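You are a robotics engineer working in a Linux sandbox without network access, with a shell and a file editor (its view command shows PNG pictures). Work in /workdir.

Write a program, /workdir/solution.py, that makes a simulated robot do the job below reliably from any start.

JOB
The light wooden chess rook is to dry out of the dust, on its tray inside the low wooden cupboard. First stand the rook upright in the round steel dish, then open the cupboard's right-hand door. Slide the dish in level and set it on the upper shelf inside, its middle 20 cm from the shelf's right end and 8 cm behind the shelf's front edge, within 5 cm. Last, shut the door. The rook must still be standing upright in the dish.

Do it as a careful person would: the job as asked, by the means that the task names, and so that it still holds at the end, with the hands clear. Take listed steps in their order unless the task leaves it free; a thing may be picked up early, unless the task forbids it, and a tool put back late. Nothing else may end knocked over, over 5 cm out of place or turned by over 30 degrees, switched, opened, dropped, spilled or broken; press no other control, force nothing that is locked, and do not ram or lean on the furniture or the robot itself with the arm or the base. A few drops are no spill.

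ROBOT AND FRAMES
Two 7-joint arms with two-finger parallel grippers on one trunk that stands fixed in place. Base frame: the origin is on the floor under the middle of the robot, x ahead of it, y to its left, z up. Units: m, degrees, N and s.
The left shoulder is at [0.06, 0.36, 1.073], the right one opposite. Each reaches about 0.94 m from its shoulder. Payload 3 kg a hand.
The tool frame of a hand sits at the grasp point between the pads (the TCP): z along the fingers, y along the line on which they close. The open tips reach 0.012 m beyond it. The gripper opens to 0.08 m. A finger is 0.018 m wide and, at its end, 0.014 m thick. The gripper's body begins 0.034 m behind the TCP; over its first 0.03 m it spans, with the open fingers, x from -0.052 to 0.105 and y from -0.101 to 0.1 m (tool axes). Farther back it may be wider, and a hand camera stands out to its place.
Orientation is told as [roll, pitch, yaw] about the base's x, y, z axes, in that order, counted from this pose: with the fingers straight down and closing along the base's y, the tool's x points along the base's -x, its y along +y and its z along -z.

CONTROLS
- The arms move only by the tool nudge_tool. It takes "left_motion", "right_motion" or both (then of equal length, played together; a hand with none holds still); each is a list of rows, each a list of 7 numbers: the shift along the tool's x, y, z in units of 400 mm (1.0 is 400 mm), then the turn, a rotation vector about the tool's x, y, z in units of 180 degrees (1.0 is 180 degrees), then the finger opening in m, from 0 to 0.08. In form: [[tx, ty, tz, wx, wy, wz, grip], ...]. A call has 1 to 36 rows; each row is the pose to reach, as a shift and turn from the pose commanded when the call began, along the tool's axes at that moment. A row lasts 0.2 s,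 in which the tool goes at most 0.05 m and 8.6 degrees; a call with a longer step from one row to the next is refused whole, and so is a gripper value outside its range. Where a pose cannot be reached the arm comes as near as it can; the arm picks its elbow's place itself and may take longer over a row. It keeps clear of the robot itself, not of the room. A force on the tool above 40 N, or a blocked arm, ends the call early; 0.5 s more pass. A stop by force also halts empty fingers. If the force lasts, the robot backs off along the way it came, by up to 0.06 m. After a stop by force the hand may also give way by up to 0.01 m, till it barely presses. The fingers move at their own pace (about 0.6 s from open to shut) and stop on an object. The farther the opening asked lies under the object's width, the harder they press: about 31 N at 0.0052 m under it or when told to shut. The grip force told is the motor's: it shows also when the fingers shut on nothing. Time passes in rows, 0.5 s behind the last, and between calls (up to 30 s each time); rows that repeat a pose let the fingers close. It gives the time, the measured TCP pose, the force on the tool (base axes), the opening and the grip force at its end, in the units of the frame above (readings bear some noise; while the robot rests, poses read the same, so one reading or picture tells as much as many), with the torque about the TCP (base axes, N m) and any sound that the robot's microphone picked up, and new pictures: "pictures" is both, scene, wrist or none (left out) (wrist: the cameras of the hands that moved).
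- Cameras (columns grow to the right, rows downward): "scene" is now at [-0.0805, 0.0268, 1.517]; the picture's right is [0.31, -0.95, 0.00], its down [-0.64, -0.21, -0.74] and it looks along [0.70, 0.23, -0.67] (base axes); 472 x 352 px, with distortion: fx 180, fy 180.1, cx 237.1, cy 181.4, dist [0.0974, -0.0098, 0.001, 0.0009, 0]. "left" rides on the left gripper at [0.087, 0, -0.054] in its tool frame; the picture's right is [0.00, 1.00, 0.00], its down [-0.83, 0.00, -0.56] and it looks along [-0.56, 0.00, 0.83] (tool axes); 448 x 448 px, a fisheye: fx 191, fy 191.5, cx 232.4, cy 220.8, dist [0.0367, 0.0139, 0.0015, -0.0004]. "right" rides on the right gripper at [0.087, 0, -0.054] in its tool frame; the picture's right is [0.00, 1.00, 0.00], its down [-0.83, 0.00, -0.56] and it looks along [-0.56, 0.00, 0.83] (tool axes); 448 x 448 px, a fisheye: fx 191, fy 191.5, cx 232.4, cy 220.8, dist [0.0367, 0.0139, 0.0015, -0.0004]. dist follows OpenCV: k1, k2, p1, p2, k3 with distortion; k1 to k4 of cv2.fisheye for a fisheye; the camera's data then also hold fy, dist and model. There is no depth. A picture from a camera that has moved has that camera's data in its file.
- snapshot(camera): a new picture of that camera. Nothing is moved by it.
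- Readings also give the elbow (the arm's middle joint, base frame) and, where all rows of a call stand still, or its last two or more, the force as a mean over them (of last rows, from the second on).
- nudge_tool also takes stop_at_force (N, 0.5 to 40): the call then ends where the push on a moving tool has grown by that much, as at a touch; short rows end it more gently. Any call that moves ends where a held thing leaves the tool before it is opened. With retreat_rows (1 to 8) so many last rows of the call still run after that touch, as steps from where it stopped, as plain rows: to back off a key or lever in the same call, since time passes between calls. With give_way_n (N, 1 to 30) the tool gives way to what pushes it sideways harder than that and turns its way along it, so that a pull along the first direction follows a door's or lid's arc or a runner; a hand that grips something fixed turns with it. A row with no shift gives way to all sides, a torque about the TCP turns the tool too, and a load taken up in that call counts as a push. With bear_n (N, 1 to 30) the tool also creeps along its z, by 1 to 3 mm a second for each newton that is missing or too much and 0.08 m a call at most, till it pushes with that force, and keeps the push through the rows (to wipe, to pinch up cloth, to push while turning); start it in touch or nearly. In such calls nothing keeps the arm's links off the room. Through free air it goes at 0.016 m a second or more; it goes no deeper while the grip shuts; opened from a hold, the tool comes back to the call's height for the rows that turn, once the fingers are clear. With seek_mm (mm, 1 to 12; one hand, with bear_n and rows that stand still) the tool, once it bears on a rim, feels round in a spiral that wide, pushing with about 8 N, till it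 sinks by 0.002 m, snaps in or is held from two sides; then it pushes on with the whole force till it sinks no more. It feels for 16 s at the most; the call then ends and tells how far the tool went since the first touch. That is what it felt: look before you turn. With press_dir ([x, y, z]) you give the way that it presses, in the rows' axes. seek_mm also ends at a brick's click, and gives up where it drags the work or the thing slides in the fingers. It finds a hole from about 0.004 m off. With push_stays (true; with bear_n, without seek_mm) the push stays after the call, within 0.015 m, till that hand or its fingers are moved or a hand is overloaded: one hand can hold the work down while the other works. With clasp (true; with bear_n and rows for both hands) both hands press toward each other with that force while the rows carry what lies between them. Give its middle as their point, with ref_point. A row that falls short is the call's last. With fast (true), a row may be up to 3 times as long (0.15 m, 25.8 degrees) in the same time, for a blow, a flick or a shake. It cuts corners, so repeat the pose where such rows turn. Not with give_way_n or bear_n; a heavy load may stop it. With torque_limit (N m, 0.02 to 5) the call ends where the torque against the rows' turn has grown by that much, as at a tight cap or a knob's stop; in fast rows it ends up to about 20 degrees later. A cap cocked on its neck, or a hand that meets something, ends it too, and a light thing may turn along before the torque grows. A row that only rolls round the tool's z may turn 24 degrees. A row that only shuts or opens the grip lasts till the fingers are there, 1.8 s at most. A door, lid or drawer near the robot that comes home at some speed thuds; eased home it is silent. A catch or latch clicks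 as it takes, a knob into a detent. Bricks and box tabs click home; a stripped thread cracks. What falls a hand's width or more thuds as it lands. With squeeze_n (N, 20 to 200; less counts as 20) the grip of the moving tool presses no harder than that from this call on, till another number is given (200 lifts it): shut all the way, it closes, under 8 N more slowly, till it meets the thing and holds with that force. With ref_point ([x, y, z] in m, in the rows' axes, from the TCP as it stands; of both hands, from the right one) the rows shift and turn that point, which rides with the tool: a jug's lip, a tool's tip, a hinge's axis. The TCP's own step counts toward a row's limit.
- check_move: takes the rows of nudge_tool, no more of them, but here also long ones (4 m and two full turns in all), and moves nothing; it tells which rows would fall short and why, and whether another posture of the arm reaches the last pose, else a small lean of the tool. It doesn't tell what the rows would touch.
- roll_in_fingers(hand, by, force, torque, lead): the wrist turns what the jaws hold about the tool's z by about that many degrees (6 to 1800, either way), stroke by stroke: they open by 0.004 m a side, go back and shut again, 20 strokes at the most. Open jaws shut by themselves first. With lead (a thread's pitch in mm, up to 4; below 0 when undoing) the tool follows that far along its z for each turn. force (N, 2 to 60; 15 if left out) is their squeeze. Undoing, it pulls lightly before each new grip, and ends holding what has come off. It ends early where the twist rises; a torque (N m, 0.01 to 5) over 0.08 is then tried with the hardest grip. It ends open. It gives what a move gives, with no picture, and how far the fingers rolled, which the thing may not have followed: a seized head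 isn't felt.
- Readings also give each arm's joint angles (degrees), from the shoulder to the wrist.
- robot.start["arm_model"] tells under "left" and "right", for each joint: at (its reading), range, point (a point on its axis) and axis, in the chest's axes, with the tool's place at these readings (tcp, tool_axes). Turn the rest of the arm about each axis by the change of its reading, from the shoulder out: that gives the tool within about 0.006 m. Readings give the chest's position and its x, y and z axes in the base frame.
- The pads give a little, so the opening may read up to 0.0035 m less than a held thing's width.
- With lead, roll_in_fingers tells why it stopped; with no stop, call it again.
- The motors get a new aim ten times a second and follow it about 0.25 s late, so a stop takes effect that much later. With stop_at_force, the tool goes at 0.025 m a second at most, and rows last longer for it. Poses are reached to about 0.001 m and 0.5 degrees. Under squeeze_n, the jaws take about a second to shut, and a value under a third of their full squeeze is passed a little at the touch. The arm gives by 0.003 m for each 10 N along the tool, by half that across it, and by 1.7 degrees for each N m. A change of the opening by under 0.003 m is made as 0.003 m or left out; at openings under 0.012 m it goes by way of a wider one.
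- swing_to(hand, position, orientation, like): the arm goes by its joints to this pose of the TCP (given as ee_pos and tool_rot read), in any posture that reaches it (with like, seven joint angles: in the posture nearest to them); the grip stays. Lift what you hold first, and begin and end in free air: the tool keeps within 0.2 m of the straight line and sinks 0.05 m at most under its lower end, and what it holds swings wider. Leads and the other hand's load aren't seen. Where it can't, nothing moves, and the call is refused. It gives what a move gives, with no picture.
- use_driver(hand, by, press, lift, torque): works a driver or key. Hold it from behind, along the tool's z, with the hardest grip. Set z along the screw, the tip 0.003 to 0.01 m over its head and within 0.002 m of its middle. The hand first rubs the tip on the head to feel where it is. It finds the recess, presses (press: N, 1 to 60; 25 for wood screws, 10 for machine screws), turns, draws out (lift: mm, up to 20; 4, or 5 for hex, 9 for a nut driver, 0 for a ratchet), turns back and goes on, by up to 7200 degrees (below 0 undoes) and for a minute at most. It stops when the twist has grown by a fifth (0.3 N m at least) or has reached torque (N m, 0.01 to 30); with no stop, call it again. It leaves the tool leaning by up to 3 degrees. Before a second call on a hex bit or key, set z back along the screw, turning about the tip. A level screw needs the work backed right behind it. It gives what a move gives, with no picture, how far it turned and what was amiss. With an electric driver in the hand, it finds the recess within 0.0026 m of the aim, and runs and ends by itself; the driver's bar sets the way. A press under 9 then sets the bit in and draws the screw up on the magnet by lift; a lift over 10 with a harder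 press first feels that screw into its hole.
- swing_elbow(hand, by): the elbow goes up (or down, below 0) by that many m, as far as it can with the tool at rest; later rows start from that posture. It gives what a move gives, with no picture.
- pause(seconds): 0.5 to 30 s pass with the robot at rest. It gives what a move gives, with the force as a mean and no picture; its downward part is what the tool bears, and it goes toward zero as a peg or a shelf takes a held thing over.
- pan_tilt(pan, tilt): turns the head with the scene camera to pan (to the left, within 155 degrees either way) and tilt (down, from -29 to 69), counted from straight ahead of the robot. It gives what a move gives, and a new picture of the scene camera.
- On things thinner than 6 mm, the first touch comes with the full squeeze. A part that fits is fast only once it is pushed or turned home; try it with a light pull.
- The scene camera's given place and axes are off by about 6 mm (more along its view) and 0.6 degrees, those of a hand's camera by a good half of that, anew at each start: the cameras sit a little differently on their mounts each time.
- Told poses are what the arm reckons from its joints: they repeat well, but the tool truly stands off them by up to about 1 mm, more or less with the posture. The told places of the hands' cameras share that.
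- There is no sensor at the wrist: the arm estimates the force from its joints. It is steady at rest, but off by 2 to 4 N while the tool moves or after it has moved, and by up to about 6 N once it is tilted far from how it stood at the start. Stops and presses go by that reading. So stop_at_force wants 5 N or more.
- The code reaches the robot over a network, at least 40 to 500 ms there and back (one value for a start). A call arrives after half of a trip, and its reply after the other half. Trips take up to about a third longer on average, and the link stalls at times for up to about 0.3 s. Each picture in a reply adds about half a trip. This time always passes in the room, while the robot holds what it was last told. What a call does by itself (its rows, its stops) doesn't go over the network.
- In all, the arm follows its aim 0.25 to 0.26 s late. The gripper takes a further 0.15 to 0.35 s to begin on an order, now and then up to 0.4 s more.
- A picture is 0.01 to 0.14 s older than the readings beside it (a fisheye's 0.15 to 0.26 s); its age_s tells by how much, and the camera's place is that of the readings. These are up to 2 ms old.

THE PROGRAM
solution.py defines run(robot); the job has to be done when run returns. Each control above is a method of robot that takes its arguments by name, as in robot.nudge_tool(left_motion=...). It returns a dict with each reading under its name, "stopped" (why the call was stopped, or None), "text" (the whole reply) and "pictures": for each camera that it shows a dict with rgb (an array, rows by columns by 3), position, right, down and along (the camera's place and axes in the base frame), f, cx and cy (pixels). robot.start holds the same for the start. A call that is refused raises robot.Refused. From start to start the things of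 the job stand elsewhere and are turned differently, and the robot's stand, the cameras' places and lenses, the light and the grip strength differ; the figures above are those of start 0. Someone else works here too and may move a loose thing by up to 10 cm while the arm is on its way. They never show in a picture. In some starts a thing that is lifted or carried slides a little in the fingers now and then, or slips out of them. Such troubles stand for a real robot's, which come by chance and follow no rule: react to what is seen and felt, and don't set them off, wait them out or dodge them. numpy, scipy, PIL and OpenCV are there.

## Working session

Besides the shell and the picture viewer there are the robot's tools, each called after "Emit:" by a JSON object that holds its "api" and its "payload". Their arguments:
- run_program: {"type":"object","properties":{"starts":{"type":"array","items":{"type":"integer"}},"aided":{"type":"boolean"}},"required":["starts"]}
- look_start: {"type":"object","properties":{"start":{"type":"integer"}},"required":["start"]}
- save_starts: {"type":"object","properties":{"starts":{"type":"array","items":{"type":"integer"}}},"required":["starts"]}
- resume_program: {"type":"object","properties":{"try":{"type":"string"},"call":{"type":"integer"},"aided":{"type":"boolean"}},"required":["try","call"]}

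Start 0 reads:
time_s: 0.0
left_ee_pos: [0.3961, 0.5315, 1.0479]
left_tool_rot: [0.0, -0.1, 0.1]
left_force: [0.0, 0.0, 0.0]
left_ft_torque: [0.0, 0.0, 0.0]
left_width: 0.08
left_finger_force: 0.0
left_joint angles: [-28.3, -28.8, 1.2, 151.0, 0.7, 57.7, -27.6]
left_elbow: [-0.01, 0.32, 1.39]
right_ee_pos: [0.5829, 0.0273, 1.1083]
right_tool_rot: [0.0, 0.0, 0.1]
right_force: [0.0, 0.0, 0.0]
right_ft_torque: [0.0, 0.0, 0.0]
right_width: 0.08
right_finger_force: 0.1
right_joint angles: [32.8, 17.1, 4.3, 90.3, -1.3, 72.6, 37.3]
right_elbow: [0.201, -0.262, 1.351]
chest position: [0.0, 0.0001, 1.073]
chest axes: [[1.0, 0.0, 0.0], [0.0, 1.0, 0.0], [0.0, 0.0, 1.0]]
head pan, tilt: [17.8, 42.3]
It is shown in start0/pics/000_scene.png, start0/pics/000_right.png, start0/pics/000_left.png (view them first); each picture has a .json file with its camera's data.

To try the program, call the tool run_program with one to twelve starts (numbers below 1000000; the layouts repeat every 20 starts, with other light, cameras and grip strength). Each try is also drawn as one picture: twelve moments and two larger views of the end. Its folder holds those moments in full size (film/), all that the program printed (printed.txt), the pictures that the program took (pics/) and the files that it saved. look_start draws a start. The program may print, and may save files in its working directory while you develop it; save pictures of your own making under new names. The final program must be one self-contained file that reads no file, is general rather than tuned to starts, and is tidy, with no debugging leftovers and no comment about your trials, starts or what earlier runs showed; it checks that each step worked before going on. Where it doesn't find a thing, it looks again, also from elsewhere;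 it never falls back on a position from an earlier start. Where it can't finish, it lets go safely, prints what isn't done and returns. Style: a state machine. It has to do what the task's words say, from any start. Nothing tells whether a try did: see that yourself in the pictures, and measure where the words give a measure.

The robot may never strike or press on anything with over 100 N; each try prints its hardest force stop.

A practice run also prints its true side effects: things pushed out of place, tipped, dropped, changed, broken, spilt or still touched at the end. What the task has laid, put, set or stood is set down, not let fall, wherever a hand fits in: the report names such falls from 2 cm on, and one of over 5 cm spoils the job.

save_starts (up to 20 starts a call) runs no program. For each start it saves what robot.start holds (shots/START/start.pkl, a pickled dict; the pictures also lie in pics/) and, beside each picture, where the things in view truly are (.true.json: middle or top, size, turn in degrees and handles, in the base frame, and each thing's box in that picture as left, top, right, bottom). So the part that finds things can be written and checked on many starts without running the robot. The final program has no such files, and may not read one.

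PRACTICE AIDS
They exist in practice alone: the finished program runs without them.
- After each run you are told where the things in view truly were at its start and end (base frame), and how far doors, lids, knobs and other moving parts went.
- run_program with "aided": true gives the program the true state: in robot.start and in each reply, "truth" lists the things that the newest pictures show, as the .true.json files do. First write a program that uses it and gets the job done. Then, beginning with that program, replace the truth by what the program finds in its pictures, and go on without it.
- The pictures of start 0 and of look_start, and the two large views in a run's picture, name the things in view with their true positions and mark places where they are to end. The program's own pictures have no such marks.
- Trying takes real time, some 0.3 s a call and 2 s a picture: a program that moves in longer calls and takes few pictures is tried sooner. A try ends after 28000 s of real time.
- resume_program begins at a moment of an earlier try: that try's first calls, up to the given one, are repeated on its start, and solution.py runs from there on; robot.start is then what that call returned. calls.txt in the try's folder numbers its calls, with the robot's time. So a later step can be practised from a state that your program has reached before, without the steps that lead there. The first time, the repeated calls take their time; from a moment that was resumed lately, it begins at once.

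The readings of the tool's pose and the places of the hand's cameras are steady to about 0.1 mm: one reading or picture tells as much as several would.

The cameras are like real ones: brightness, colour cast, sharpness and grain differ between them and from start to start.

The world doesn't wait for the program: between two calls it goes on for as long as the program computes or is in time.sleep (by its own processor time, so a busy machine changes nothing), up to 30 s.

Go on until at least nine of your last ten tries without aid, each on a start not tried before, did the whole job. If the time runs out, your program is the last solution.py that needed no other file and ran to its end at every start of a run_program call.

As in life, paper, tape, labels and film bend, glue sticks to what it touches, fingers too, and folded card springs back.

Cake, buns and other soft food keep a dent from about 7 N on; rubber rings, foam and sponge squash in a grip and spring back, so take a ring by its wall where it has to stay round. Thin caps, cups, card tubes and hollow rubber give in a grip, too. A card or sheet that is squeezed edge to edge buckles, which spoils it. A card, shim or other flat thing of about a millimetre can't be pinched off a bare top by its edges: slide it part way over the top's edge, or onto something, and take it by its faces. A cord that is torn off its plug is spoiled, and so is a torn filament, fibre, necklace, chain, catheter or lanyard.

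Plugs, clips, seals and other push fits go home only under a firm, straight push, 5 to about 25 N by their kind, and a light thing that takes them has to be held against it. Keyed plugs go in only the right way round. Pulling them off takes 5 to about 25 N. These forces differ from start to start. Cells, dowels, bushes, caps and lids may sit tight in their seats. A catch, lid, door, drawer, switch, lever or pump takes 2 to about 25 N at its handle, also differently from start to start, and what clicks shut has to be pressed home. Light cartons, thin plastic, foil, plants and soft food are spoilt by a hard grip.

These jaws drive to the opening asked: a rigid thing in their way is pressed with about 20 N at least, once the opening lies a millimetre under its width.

```bash
cd /workdir; ls -laR . | head -50; for f in start0/pics/*.json; do echo $f; cat $f; echo; done; nproc; python3 -V; python3 -c "import cv2, scipy, numpy; print(cv2.__version__, scipy.__version__, numpy.__version__)"
```

```text
.:
total 16
drwxr-xr-x  4 agent agent 4096 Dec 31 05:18 .
drwxr-xr-x 22 root  root  4096 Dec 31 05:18 ..
drwxr-xr-x  2 agent agent 4096 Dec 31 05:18 pics
drwxr-xr-x  3 agent agent 4096 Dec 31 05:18 start0

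./pics:
total 8
drwxr-xr-x 2 agent agent 4096 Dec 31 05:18 .
drwxr-xr-x 4 agent agent 4096 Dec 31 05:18 ..

./start0:
total 12
drwxr-xr-x 3 agent agent 4096 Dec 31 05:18 .
drwxr-xr-x 4 agent agent 4096 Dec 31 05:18 ..
drwxr-xr-x 2 agent agent 4096 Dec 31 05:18 pics

./start0/pics:
total 784
drwxr-xr-x 2 agent agent   4096 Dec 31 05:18 .
drwxr-xr-x 3 agent agent   4096 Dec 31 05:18 ..
-rw-r--r-- 1 agent agent    272 Jan  1  1970 000_left.json
-rw-r--r-- 1 agent agent 286644 Jan  1  1970 000_left.png
-rw-r--r-- 1 agent agent    269 Jan  1  1970 000_right.json
-rw-r--r-- 1 agent agent 256550 Jan  1  1970 000_right.png
-rw-r--r-- 1 agent agent    273 Jan  1  1970 000_scene.json
-rw-r--r-- 1 agent agent 236528 Jan  1  1970 000_scene.png
start0/pics/000_left.json
{"position": [0.3092, 0.5316, 1.1019], "right": [-0.0002, 1.0, 0.0003], "down": [0.8262, -0.0001, 0.5634], "along": [0.5634, 0.0003, -0.8262], "f": 191.0, "cx": 232.4, "cy": 220.8, "fy": 191.5, "dist": [0.0367, 0.0139, 0.0015, -0.0004], "model": "fisheye", "age_s": 0.242}
start0/pics/000_right.json
{"position": [0.4962, 0.0266, 1.162], "right": [-0.0001, 1.0, 0.0006], "down": [0.827, -0.0003, 0.5621], "along": [0.5621, 0.0005, -0.827], "f": 191.0, "cx": 232.4, "cy": 220.8, "fy": 191.5, "dist": [0.0367, 0.0139, 0.0015, -0.0004], "model": "fisheye", "age_s": 0.204}
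start0/pics/000_scene.json
{"position": [-0.0805, 0.0268, 1.517], "right": [0.3057, -0.9521, 0.0], "down": [-0.6408, -0.2058, -0.7396], "along": [0.7042, 0.2261, -0.673], "f": 180.0, "cx": 237.1, "cy": 181.4, "fy": 180.1, "dist": [0.0974, -0.0098, 0.001, 0.0009, 0], "model": "radial", "age_s": 0.02}
2
Python 3.13.15
4.12.0 1.16.1 2.3.5
```

View /workdir/start0/pics/000_scene.png

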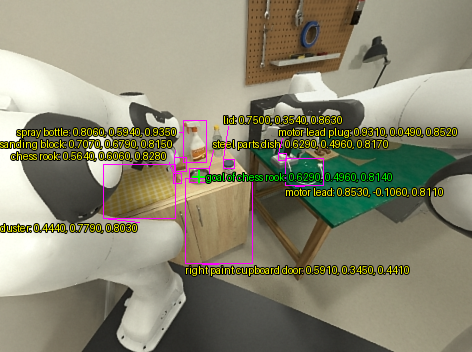

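View /workdir/start0/pics/000_right.png

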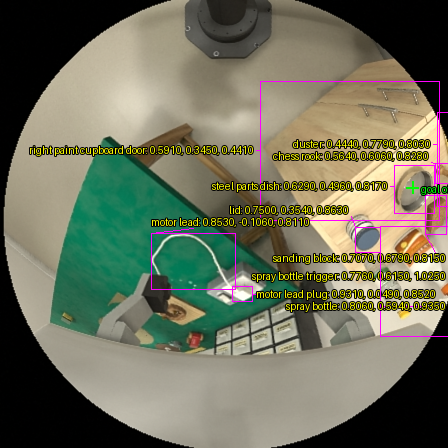

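View /workdir/start0/pics/000_left.png

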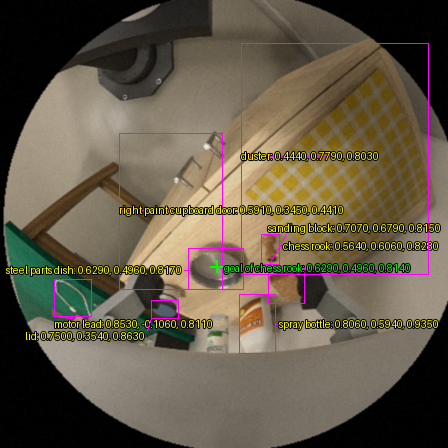

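Emit:
{"api": "save_starts", "payload": {"starts": [0,1,2,3,4,5,6,7,8,9,10,11,12,13,14,15,16,17,18,19]}}

```text
shots/0: start.pkl, pics/000_scene.true.json, pics/000_right.true.json, pics/000_left.true.json
shots/1: start.pkl, pics/000_scene.true.json, pics/000_right.true.json, pics/000_left.true.json
shots/2: start.pkl, pics/000_scene.true.json, pics/000_right.true.json, pics/000_left.true.json
shots/3: start.pkl, pics/000_scene.true.json, pics/000_right.true.json, pics/000_left.true.json
shots/4: start.pkl, pics/000_scene.true.json, pics/000_right.true.json, pics/000_left.true.json
shots/5: start.pkl, pics/000_scene.true.json, pics/000_right.true.json, pics/000_left.true.json
shots/6: start.pkl, pics/000_scene.true.json, pics/000_right.true.json, pics/000_left.true.json
shots/7: start.pkl, pics/000_scene.true.json, pics/000_right.true.json, pics/000_left.true.json
shots/8: start.pkl, pics/000_scene.true.json, pics/000_right.true.json, pics/000_left.true.json
shots/9: start.pkl, pics/000_scene.true.json, pics/000_right.true.json, pics/000_left.true.json
shots/10: start.pkl, pics/000_scene.true.json, pics/000_right.true.json, pics/000_left.true.json
shots/11: start.pkl, pics/000_scene.true.json, pics/000_right.true.json, pics/000_left.true.json
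shots/12: start.pkl, pics/000_scene.true.json, pics/000_right.true.json, pics/000_left.true.json
shots/13: start.pkl, pics/000_scene.true.json, pics/000_right.true.json, pics/000_left.true.json
shots/14: start.pkl, pics/000_scene.true.json, pics/000_right.true.json, pics/000_left.true.json
shots/15: start.pkl, pics/000_scene.true.json, pics/000_right.true.json, pics/000_left.true.json
shots/16: start.pkl, pics/000_scene.true.json, pics/000_right.true.json, pics/000_left.true.json
shots/17: start.pkl, pics/000_scene.true.json, pics/000_right.true.json, pics/000_left.true.json
shots/18: start.pkl, pics/000_scene.true.json, pics/000_right.true.json, pics/000_left.true.json
shots/19: start.pkl, pics/000_scene.true.json, pics/000_right.true.json, pics/000_left.true.json
```

Emit:
{"api": "look_start", "payload": {"start": 0}}

```text
time_s: 0.0
left_ee_pos: [0.3961, 0.5315, 1.0479]
left_tool_rot: [0.0, -0.1, 0.1]
left_force: [0.0, 0.0, 0.0]
left_ft_torque: [0.0, 0.0, 0.0]
left_width: 0.08
left_finger_force: 0.0
left_joint angles: [-28.3, -28.8, 1.2, 151.0, 0.7, 57.7, -27.6]
left_elbow: [-0.01, 0.32, 1.39]
right_ee_pos: [0.5829, 0.0273, 1.1083]
right_tool_rot: [0.0, 0.0, 0.1]
right_force: [0.0, 0.0, 0.0]
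right_ft_torque: [0.0, 0.0, 0.0]
right_width: 0.08
right_finger_force: 0.1
right_joint angles: [32.8, 17.1, 4.3, 90.3, -1.3, 72.6, 37.3]
right_elbow: [0.201, -0.262, 1.351]
chest position: [0.0, 0.0001, 1.073]
chest axes: [[1.0, 0.0, 0.0], [0.0, 1.0, 0.0], [0.0, 0.0, 1.0]]
head pan, tilt: [17.8, 42.3]
pictures: runs/002_start0/pics/000_scene.png, runs/002_start0/pics/000_right.png, runs/002_start0/pics/000_left.png
```

```bash
cd /workdir; for f in shots/0/pics/*.true.json; do echo $f; cat $f; echo; done; ls shots/0/pics; python3 -c "
import pickle,pprint
s=pickle.load(open('shots/0/start.pkl','rb'))
for k,v in s.items():
    if k=='pictures':
        for c,p in v.items(): print(c,{a:b for a,b in p.items() if a!='rgb'})
    else: print(k,repr(v))
"
```

```text
shots/0/pics/000_left.true.json
{"time_s": 0.0, "things": [{"name": "chess rook", "centre": [0.564, 0.606, 0.828], "size": [0.031, 0.031, 0.056], "yaw": 65.0, "tilt": 0, "foot_top_z": [0.8, 0.856], "box": [261, 234, 279, 264]}, {"name": "parts dish", "top": [0.629, 0.496, 0.814], "size": [0.075, 0.075], "yaw": -12.0}, {"name": "right paint cupboard door", "centre": [0.591, 0.345, 0.441], "handles": [[0.45, 0.42, 0.67]], "moves": "turns", "axis": [0.0, 0.0, 1.0], "pivot": [0.726, 0.198, 0.44], "now": 0.0, "shut_open": [0.0, 108.0], "box": [119, 133, 222, 289]}, {"name": "steel parts dish", "centre": [0.629, 0.496, 0.817], "size": [0.12, 0.117, 0.034], "yaw": -12.0, "tilt": 0, "foot_top_z": [0.8, 0.834], "box": [188, 248, 243, 289]}, {"name": "duster", "centre": [0.444, 0.779, 0.803], "corners": [[0.668, 0.793, 0.804], [0.431, 1.003, 0.806], [0.218, 0.765, 0.803], [0.456, 0.554, 0.803]], "top_z": 0.81, "own_corners": [[0.218, 0.765, 0.803], [0.456, 0.554, 0.803], [0.668, 0.793, 0.804], [0.431, 1.003, 0.806]], "lies_open":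 1.0, "box": [241, 43, 428, 274]}, {"name": "spray bottle trigger", "centre": [0.776, 0.615, 1.025], "handles": [[0.77, 0.619, 1.02]], "moves": "turns", "axis": [-0.57, -0.82, 0.0], "pivot": [0.779, 0.613, 1.048], "now": -0.0, "shut_open": [0.0, 20.0]}, {"name": "sanding block", "centre": [0.707, 0.679, 0.815], "size": [0.11, 0.062, 0.03], "yaw": 35.0, "tilt": 0, "foot_top_z": [0.8, 0.83], "box": [268, 266, 304, 303]}, {"name": "motor lead", "centre": [0.853, -0.106, 0.811], "corners": [[0.913, 0.03, 0.863], [0.785, -0.071, 0.803], [0.865, -0.201, 0.802], [0.972, -0.193, 0.805]], "top_z": 0.863, "box": [54, 279, 91, 316]}, {"name": "motor lead plug", "centre": [0.931, 0.049, 0.852], "size": [0.036, 0.054, 0.043], "yaw": -45.0, "tilt": 0, "foot_top_z": [0.83, 0.873]}, {"name": "lid", "centre": [0.75, 0.354, 0.863], "size": [0.066, 0.066, 0.012], "yaw": -30.0, "tilt": 0, "foot_top_z": [0.857, 0.869], "box": [151, 300, 178, 318]}, {"name": "spray bottle", "centre": [0.806, 0.594, 0.935], "size": [0.111, 0.058, 0.27], "yaw": -35.0, "tilt": 0, "foot_top_z": [0.8, 1.07], "box": [239, 294, 275, 353]}]}
shots/0/pics/000_right.true.json
{"time_s": 0.0, "things": [{"name": "chess rook", "centre": [0.564, 0.606, 0.828], "size": [0.031, 0.031, 0.056], "yaw": 65.0, "tilt": 0, "foot_top_z": [0.8, 0.856], "box": [435, 163, 458, 183]}, {"name": "parts dish", "top": [0.629, 0.496, 0.814], "size": [0.075, 0.075], "yaw": -12.0}, {"name": "right paint cupboard door", "centre": [0.591, 0.345, 0.441], "handles": [[0.45, 0.42, 0.67]], "moves": "turns", "axis": [0.0, 0.0, 1.0], "pivot": [0.726, 0.198, 0.44], "now": 0.0, "shut_open": [0.0, 108.0], "box": [260, 81, 439, 220]}, {"name": "steel parts dish", "centre": [0.629, 0.496, 0.817], "size": [0.12, 0.117, 0.034], "yaw": -12.0, "tilt": 0, "foot_top_z":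 [0.8, 0.834], "box": [394, 165, 434, 213]}, {"name": "duster", "centre": [0.444, 0.779, 0.803], "corners": [[0.668, 0.793, 0.804], [0.431, 1.003, 0.806], [0.218, 0.765, 0.803], [0.456, 0.554, 0.803]], "top_z": 0.81, "own_corners": [[0.218, 0.765, 0.803], [0.456, 0.554, 0.803], [0.668, 0.793, 0.804], [0.431, 1.003, 0.806]], "lies_open": 1.0, "box": [437, 112, 464, 206]}, {"name": "spray bottle trigger", "centre": [0.776, 0.615, 1.025], "handles": [[0.77, 0.619, 1.02]], "moves": "turns", "axis": [-0.57, -0.82, 0.0], "pivot": [0.779, 0.613, 1.048], "now": -0.0, "shut_open": [0.0, 20.0], "box": [453, 272, 461, 285]}, {"name": "sanding block", "centre": [0.707, 0.679, 0.815], "size": [0.11, 0.062, 0.03], "yaw": 35.0, "tilt": 0, "foot_top_z": [0.8, 0.83], "box": [425, 195, 446, 234]}, {"name": "motor lead", "centre": [0.853, -0.106, 0.811], "corners": [[0.913, 0.03, 0.863], [0.785, -0.071, 0.803], [0.865, -0.201, 0.802], [0.972, -0.193, 0.805]], "top_z": 0.863, "box": [151, 233, 235, 289]}, {"name": "motor lead plug", "centre": [0.931, 0.049, 0.852], "size": [0.036, 0.054, 0.043], "yaw": -45.0, "tilt": 0, "foot_top_z": [0.83, 0.873], "box": [232, 286, 252, 301]}, {"name": "lid", "centre": [0.75, 0.354, 0.863], "size": [0.066, 0.066, 0.012], "yaw": -30.0, "tilt": 0, "foot_top_z": [0.857, 0.869], "box": [355, 227, 380, 252]}, {"name": "spray bottle", "centre": [0.806, 0.594, 0.935], "size": [0.111, 0.058, 0.27], "yaw": -35.0, "tilt": 0, "foot_top_z": [0.8, 1.07], "box": [380, 226, 465, 336]}]}
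shots/0/pics/000_scene.true.json
{"time_s": 0.0, "things": [{"name": "chess rook", "centre": [0.564, 0.606, 0.828], "size": [0.031, 0.031, 0.056], "yaw": 65.0, "tilt": 0, "foot_top_z": [0.8, 0.856], "box": [173, 173, 181, 183]}, {"name": "parts dish", "top": [0.629, 0.496, 0.814], "size": [0.075, 0.075], "yaw": -12.0}, {"name": "right paint cupboard door", "centre": [0.591, 0.345, 0.441], "handles": [[0.45, 0.42, 0.67]], "moves": "turns", "axis": [0.0, 0.0, 1.0], "pivot": [0.726, 0.198, 0.44], "now": 0.0, "shut_open": [0.0, 108.0], "box": [185, 178, 252, 263]}, {"name": "steel parts dish", "centre": [0.629, 0.496, 0.817], "size": [0.12, 0.117, 0.034], "yaw": -12.0, "tilt": 0, "foot_top_z": [0.8, 0.834], "box": [189, 168, 209, 182]}, {"name": "duster", "centre": [0.444, 0.779, 0.803], "corners": [[0.668, 0.793, 0.804], [0.431, 1.003, 0.806], [0.218, 0.765, 0.803], [0.456, 0.554, 0.803]], "top_z": 0.81, "own_corners": [[0.218, 0.765, 0.803], [0.456, 0.554, 0.803], [0.668, 0.793, 0.804], [0.431, 1.003, 0.806]], "lies_open": 1.0, "box": [103, 164, 175, 218]}, {"name": "spray bottle trigger", "centre": [0.776, 0.615, 1.025], "handles": [[0.77, 0.619, 1.02]], "moves": "turns", "axis": [-0.57, -0.82, 0.0], "pivot": [0.779, 0.613, 1.048], "now": -0.0, "shut_open": [0.0, 20.0]}, {"name": "sanding block", "centre": [0.707, 0.679, 0.815], "size": [0.11, 0.062, 0.03], "yaw": 35.0, "tilt": 0, "foot_top_z": [0.8, 0.83], "box": [174, 157, 186, 171]}, {"name": "motor lead", "centre": [0.853, -0.106, 0.811], "corners": [[0.913, 0.03, 0.863], [0.785, -0.071, 0.803], [0.865, -0.201, 0.802], [0.972, -0.193, 0.805]], "top_z": 0.863, "box": [285, 158, 323, 185]}, {"name": "motor lead plug", "centre": [0.931, 0.049, 0.852], "size": [0.036, 0.054, 0.043], "yaw": -45.0, "tilt": 0, "foot_top_z":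 [0.83, 0.873], "box": [278, 153, 286, 160]}, {"name": "lid", "centre": [0.75, 0.354, 0.863], "size": [0.066, 0.066, 0.012], "yaw": -30.0, "tilt": 0, "foot_top_z": [0.857, 0.869], "box": [223, 159, 234, 168]}, {"name": "spray bottle", "centre": [0.806, 0.594, 0.935], "size": [0.111, 0.058, 0.27], "yaw": -35.0, "tilt": 0, "foot_top_z": [0.8, 1.07], "box": [183, 120, 206, 162]}]}
000_left.json
000_left.png
000_left.true.json
000_right.json
000_right.png
000_right.true.json
000_scene.json
000_scene.png
000_scene.true.json
stopped None
text 'time_s: 0.0\nleft_ee_pos: [0.3961, 0.5315, 1.0479]\nleft_tool_rot: [0.0, -0.1, 0.1]\nleft_force: [0.0, 0.0, 0.0]\nleft_ft_torque: [0.0, 0.0, 0.0]\nleft_width: 0.08\nleft_finger_force: 0.0\nleft_joint angles: [-28.3, -28.8, 1.2, 151.0, 0.7, 57.7, -27.6]\nleft_elbow: [-0.01, 0.32, 1.39]\nright_ee_pos: [0.5829, 0.0273, 1.1083]\nright_tool_rot: [0.0, 0.0, 0.1]\nright_force: [0.0, 0.0, 0.0]\nright_ft_torque: [0.0, 0.0, 0.0]\nright_width: 0.08\nright_finger_force: 0.1\nright_joint angles: [32.8, 17.1, 4.3, 90.3, -1.3, 72.6, 37.3]\nright_elbow: [0.201, -0.262, 1.351]\nchest position: [0.0, 0.0001, 1.073]\nchest axes: [[1.0, 0.0, 0.0], [0.0, 1.0, 0.0], [0.0, 0.0, 1.0]]\nhead pan, tilt: [17.8, 42.3]'
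time_s 0.0
left_ee_pos [0.3961, 0.5315, 1.0479]
left_tool_rot [0.0, -0.1, 0.1]
left_force [0.0, 0.0, 0.0]
left_ft_torque [0.0, 0.0, 0.0]
left_width 0.08
left_finger_force 0.0
left_joint angles [-28.3, -28.8, 1.2, 151.0, 0.7, 57.7, -27.6]
left_elbow [-0.01, 0.32, 1.39]
right_ee_pos [0.5829, 0.0273, 1.1083]
right_tool_rot [0.0, 0.0, 0.1]
right_force [0.0, 0.0, 0.0]
right_ft_torque [0.0, 0.0, 0.0]
right_width 0.08
right_finger_force 0.1
right_joint angles [32.8, 17.1, 4.3, 90.3, -1.3, 72.6, 37.3]
right_elbow [0.201, -0.262, 1.351]
chest position [0.0, 0.0001, 1.073]
chest axes [[1.0, 0.0, 0.0], [0.0, 1.0, 0.0], [0.0, 0.0, 1.0]]
head pan, tilt [17.8, 42.3]
scene {'position': array([-0.0805,  0.0268,  1.517 ]), 'right': array([ 0.3057, -0.9521,  0.    ]), 'down': array([-0.6408, -0.2058, -0.7396]), 'along': array([ 0.7042,  0.2261, -0.673 ]), 'f': 180.0, 'cx': 237.1, 'cy': 181.4, 'fy': 180.1, 'dist': array([ 0.0974, -0.0098,  0.001 ,  0.0009,  0.    ]), 'model': 'radial', 'age_s': 0.02}
right {'position': array([0.4962, 0.0266, 1.162 ]), 'right': array([-1.e-04,  1.e+00,  6.e-04]), 'down': array([ 8.270e-01, -3.000e-04,  5.621e-01]), 'along': array([ 5.621e-01,  5.000e-04, -8.270e-01]), 'f': 191.0, 'cx': 232.4, 'cy': 220.8, 'fy': 191.5, 'dist': array([ 0.0367,  0.0139,  0.0015, -0.0004]), 'model': 'fisheye', 'age_s': 0.204}
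left {'position': array([0.3092, 0.5316, 1.1019]), 'right': array([-2.e-04,  1.e+00,  3.e-04]), 'down': array([ 8.262e-01, -1.000e-04,  5.634e-01]), 'along': array([ 5.634e-01,  3.000e-04, -8.262e-01]), 'f': 191.0, 'cx': 232.4, 'cy': 220.8, 'fy': 191.5, 'dist': array([ 0.0367,  0.0139,  0.0015, -0.0004]), 'model': 'fisheye', 'age_s': 0.242}
arm_model {'left': {'at': [-28.32, -28.82, 1.21, 151.0, 0.74, 57.72, -27.6], 'range': [[-164.0, 164.0], [-99.0, 99.0], [-164.0, 164.0], [6.0, 174.0], [-164.0, 164.0], [-33.0, 179.0], [-209.0, 119.0]], 'point': [[0.06, 0.36, 0.0], [0.06, 0.36, 0.0], [-0.0741, 0.2877, 0.2769], [-0.0096, 0.3205, 0.3166], [0.3177, 0.4907, 0.1819], [0.3177, 0.4907, 0.1819], [0.3958, 0.5316, 0.075]], 'axis': [[0.0, 0.0, -1.0], [-0.4745, 0.8803, 0.0], [0.4243, 0.2287, -0.8762], [-0.4581, 0.8889, 0.0102], [-0.7498, -0.3925, 0.5327], [-0.4642, 0.8857, -0.0007], [-0.0017, -0.0001, 1.0]], 'slides': [False, False, False, False, False, False, False], 'tcp': [0.396, 0.5316, -0.025], 'tool_axes': [[-1.0, -0.0011, -0.0017], [-0.0011, 1.0, 0.0001], [0.0017, 0.0001, -1.0]]}, 'right': {'at': [32.8, 17.08, 4.33, 90.31, -1.33, 72.65, 37.26], 'range': [[-164.0, 164.0], [-99.0, 99.0], [-164.0, 164.0], [6.0, 174.0], [-164.0, 164.0], [-33.0, 179.0], [-209.0, 119.0]], 'point': [[0.06, -0.36, 0.0], [0.06, -0.36, 0.0], [0.138, -0.3097, 0.3021], [0.2007, -0.2619, 0.2779], [0.5129, -0.0262, 0.2422], [0.5129, -0.0262, 0.2422], [0.5829, 0.0271, 0.1352]], 'axis': [[0.0, 0.0, 1.0], [-0.5417, 0.8406, 0.0], [0.2469, 0.1591, 0.9559], [-0.6008, 0.7991, 0.0222], [0.759, 0.5789, -0.298], [-0.6064, 0.7952, 0.0], [0.0002, 0.0002, -1.0]], 'slides': [False, False, False, False, False, False, False], 'tcp': [0.5829, 0.0272, 0.0352], 'tool_axes': [[-1.0, -0.0012, -0.0002], [-0.0012, 1.0, 0.0002],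 [0.0002, 0.0002, -1.0]]}}
```

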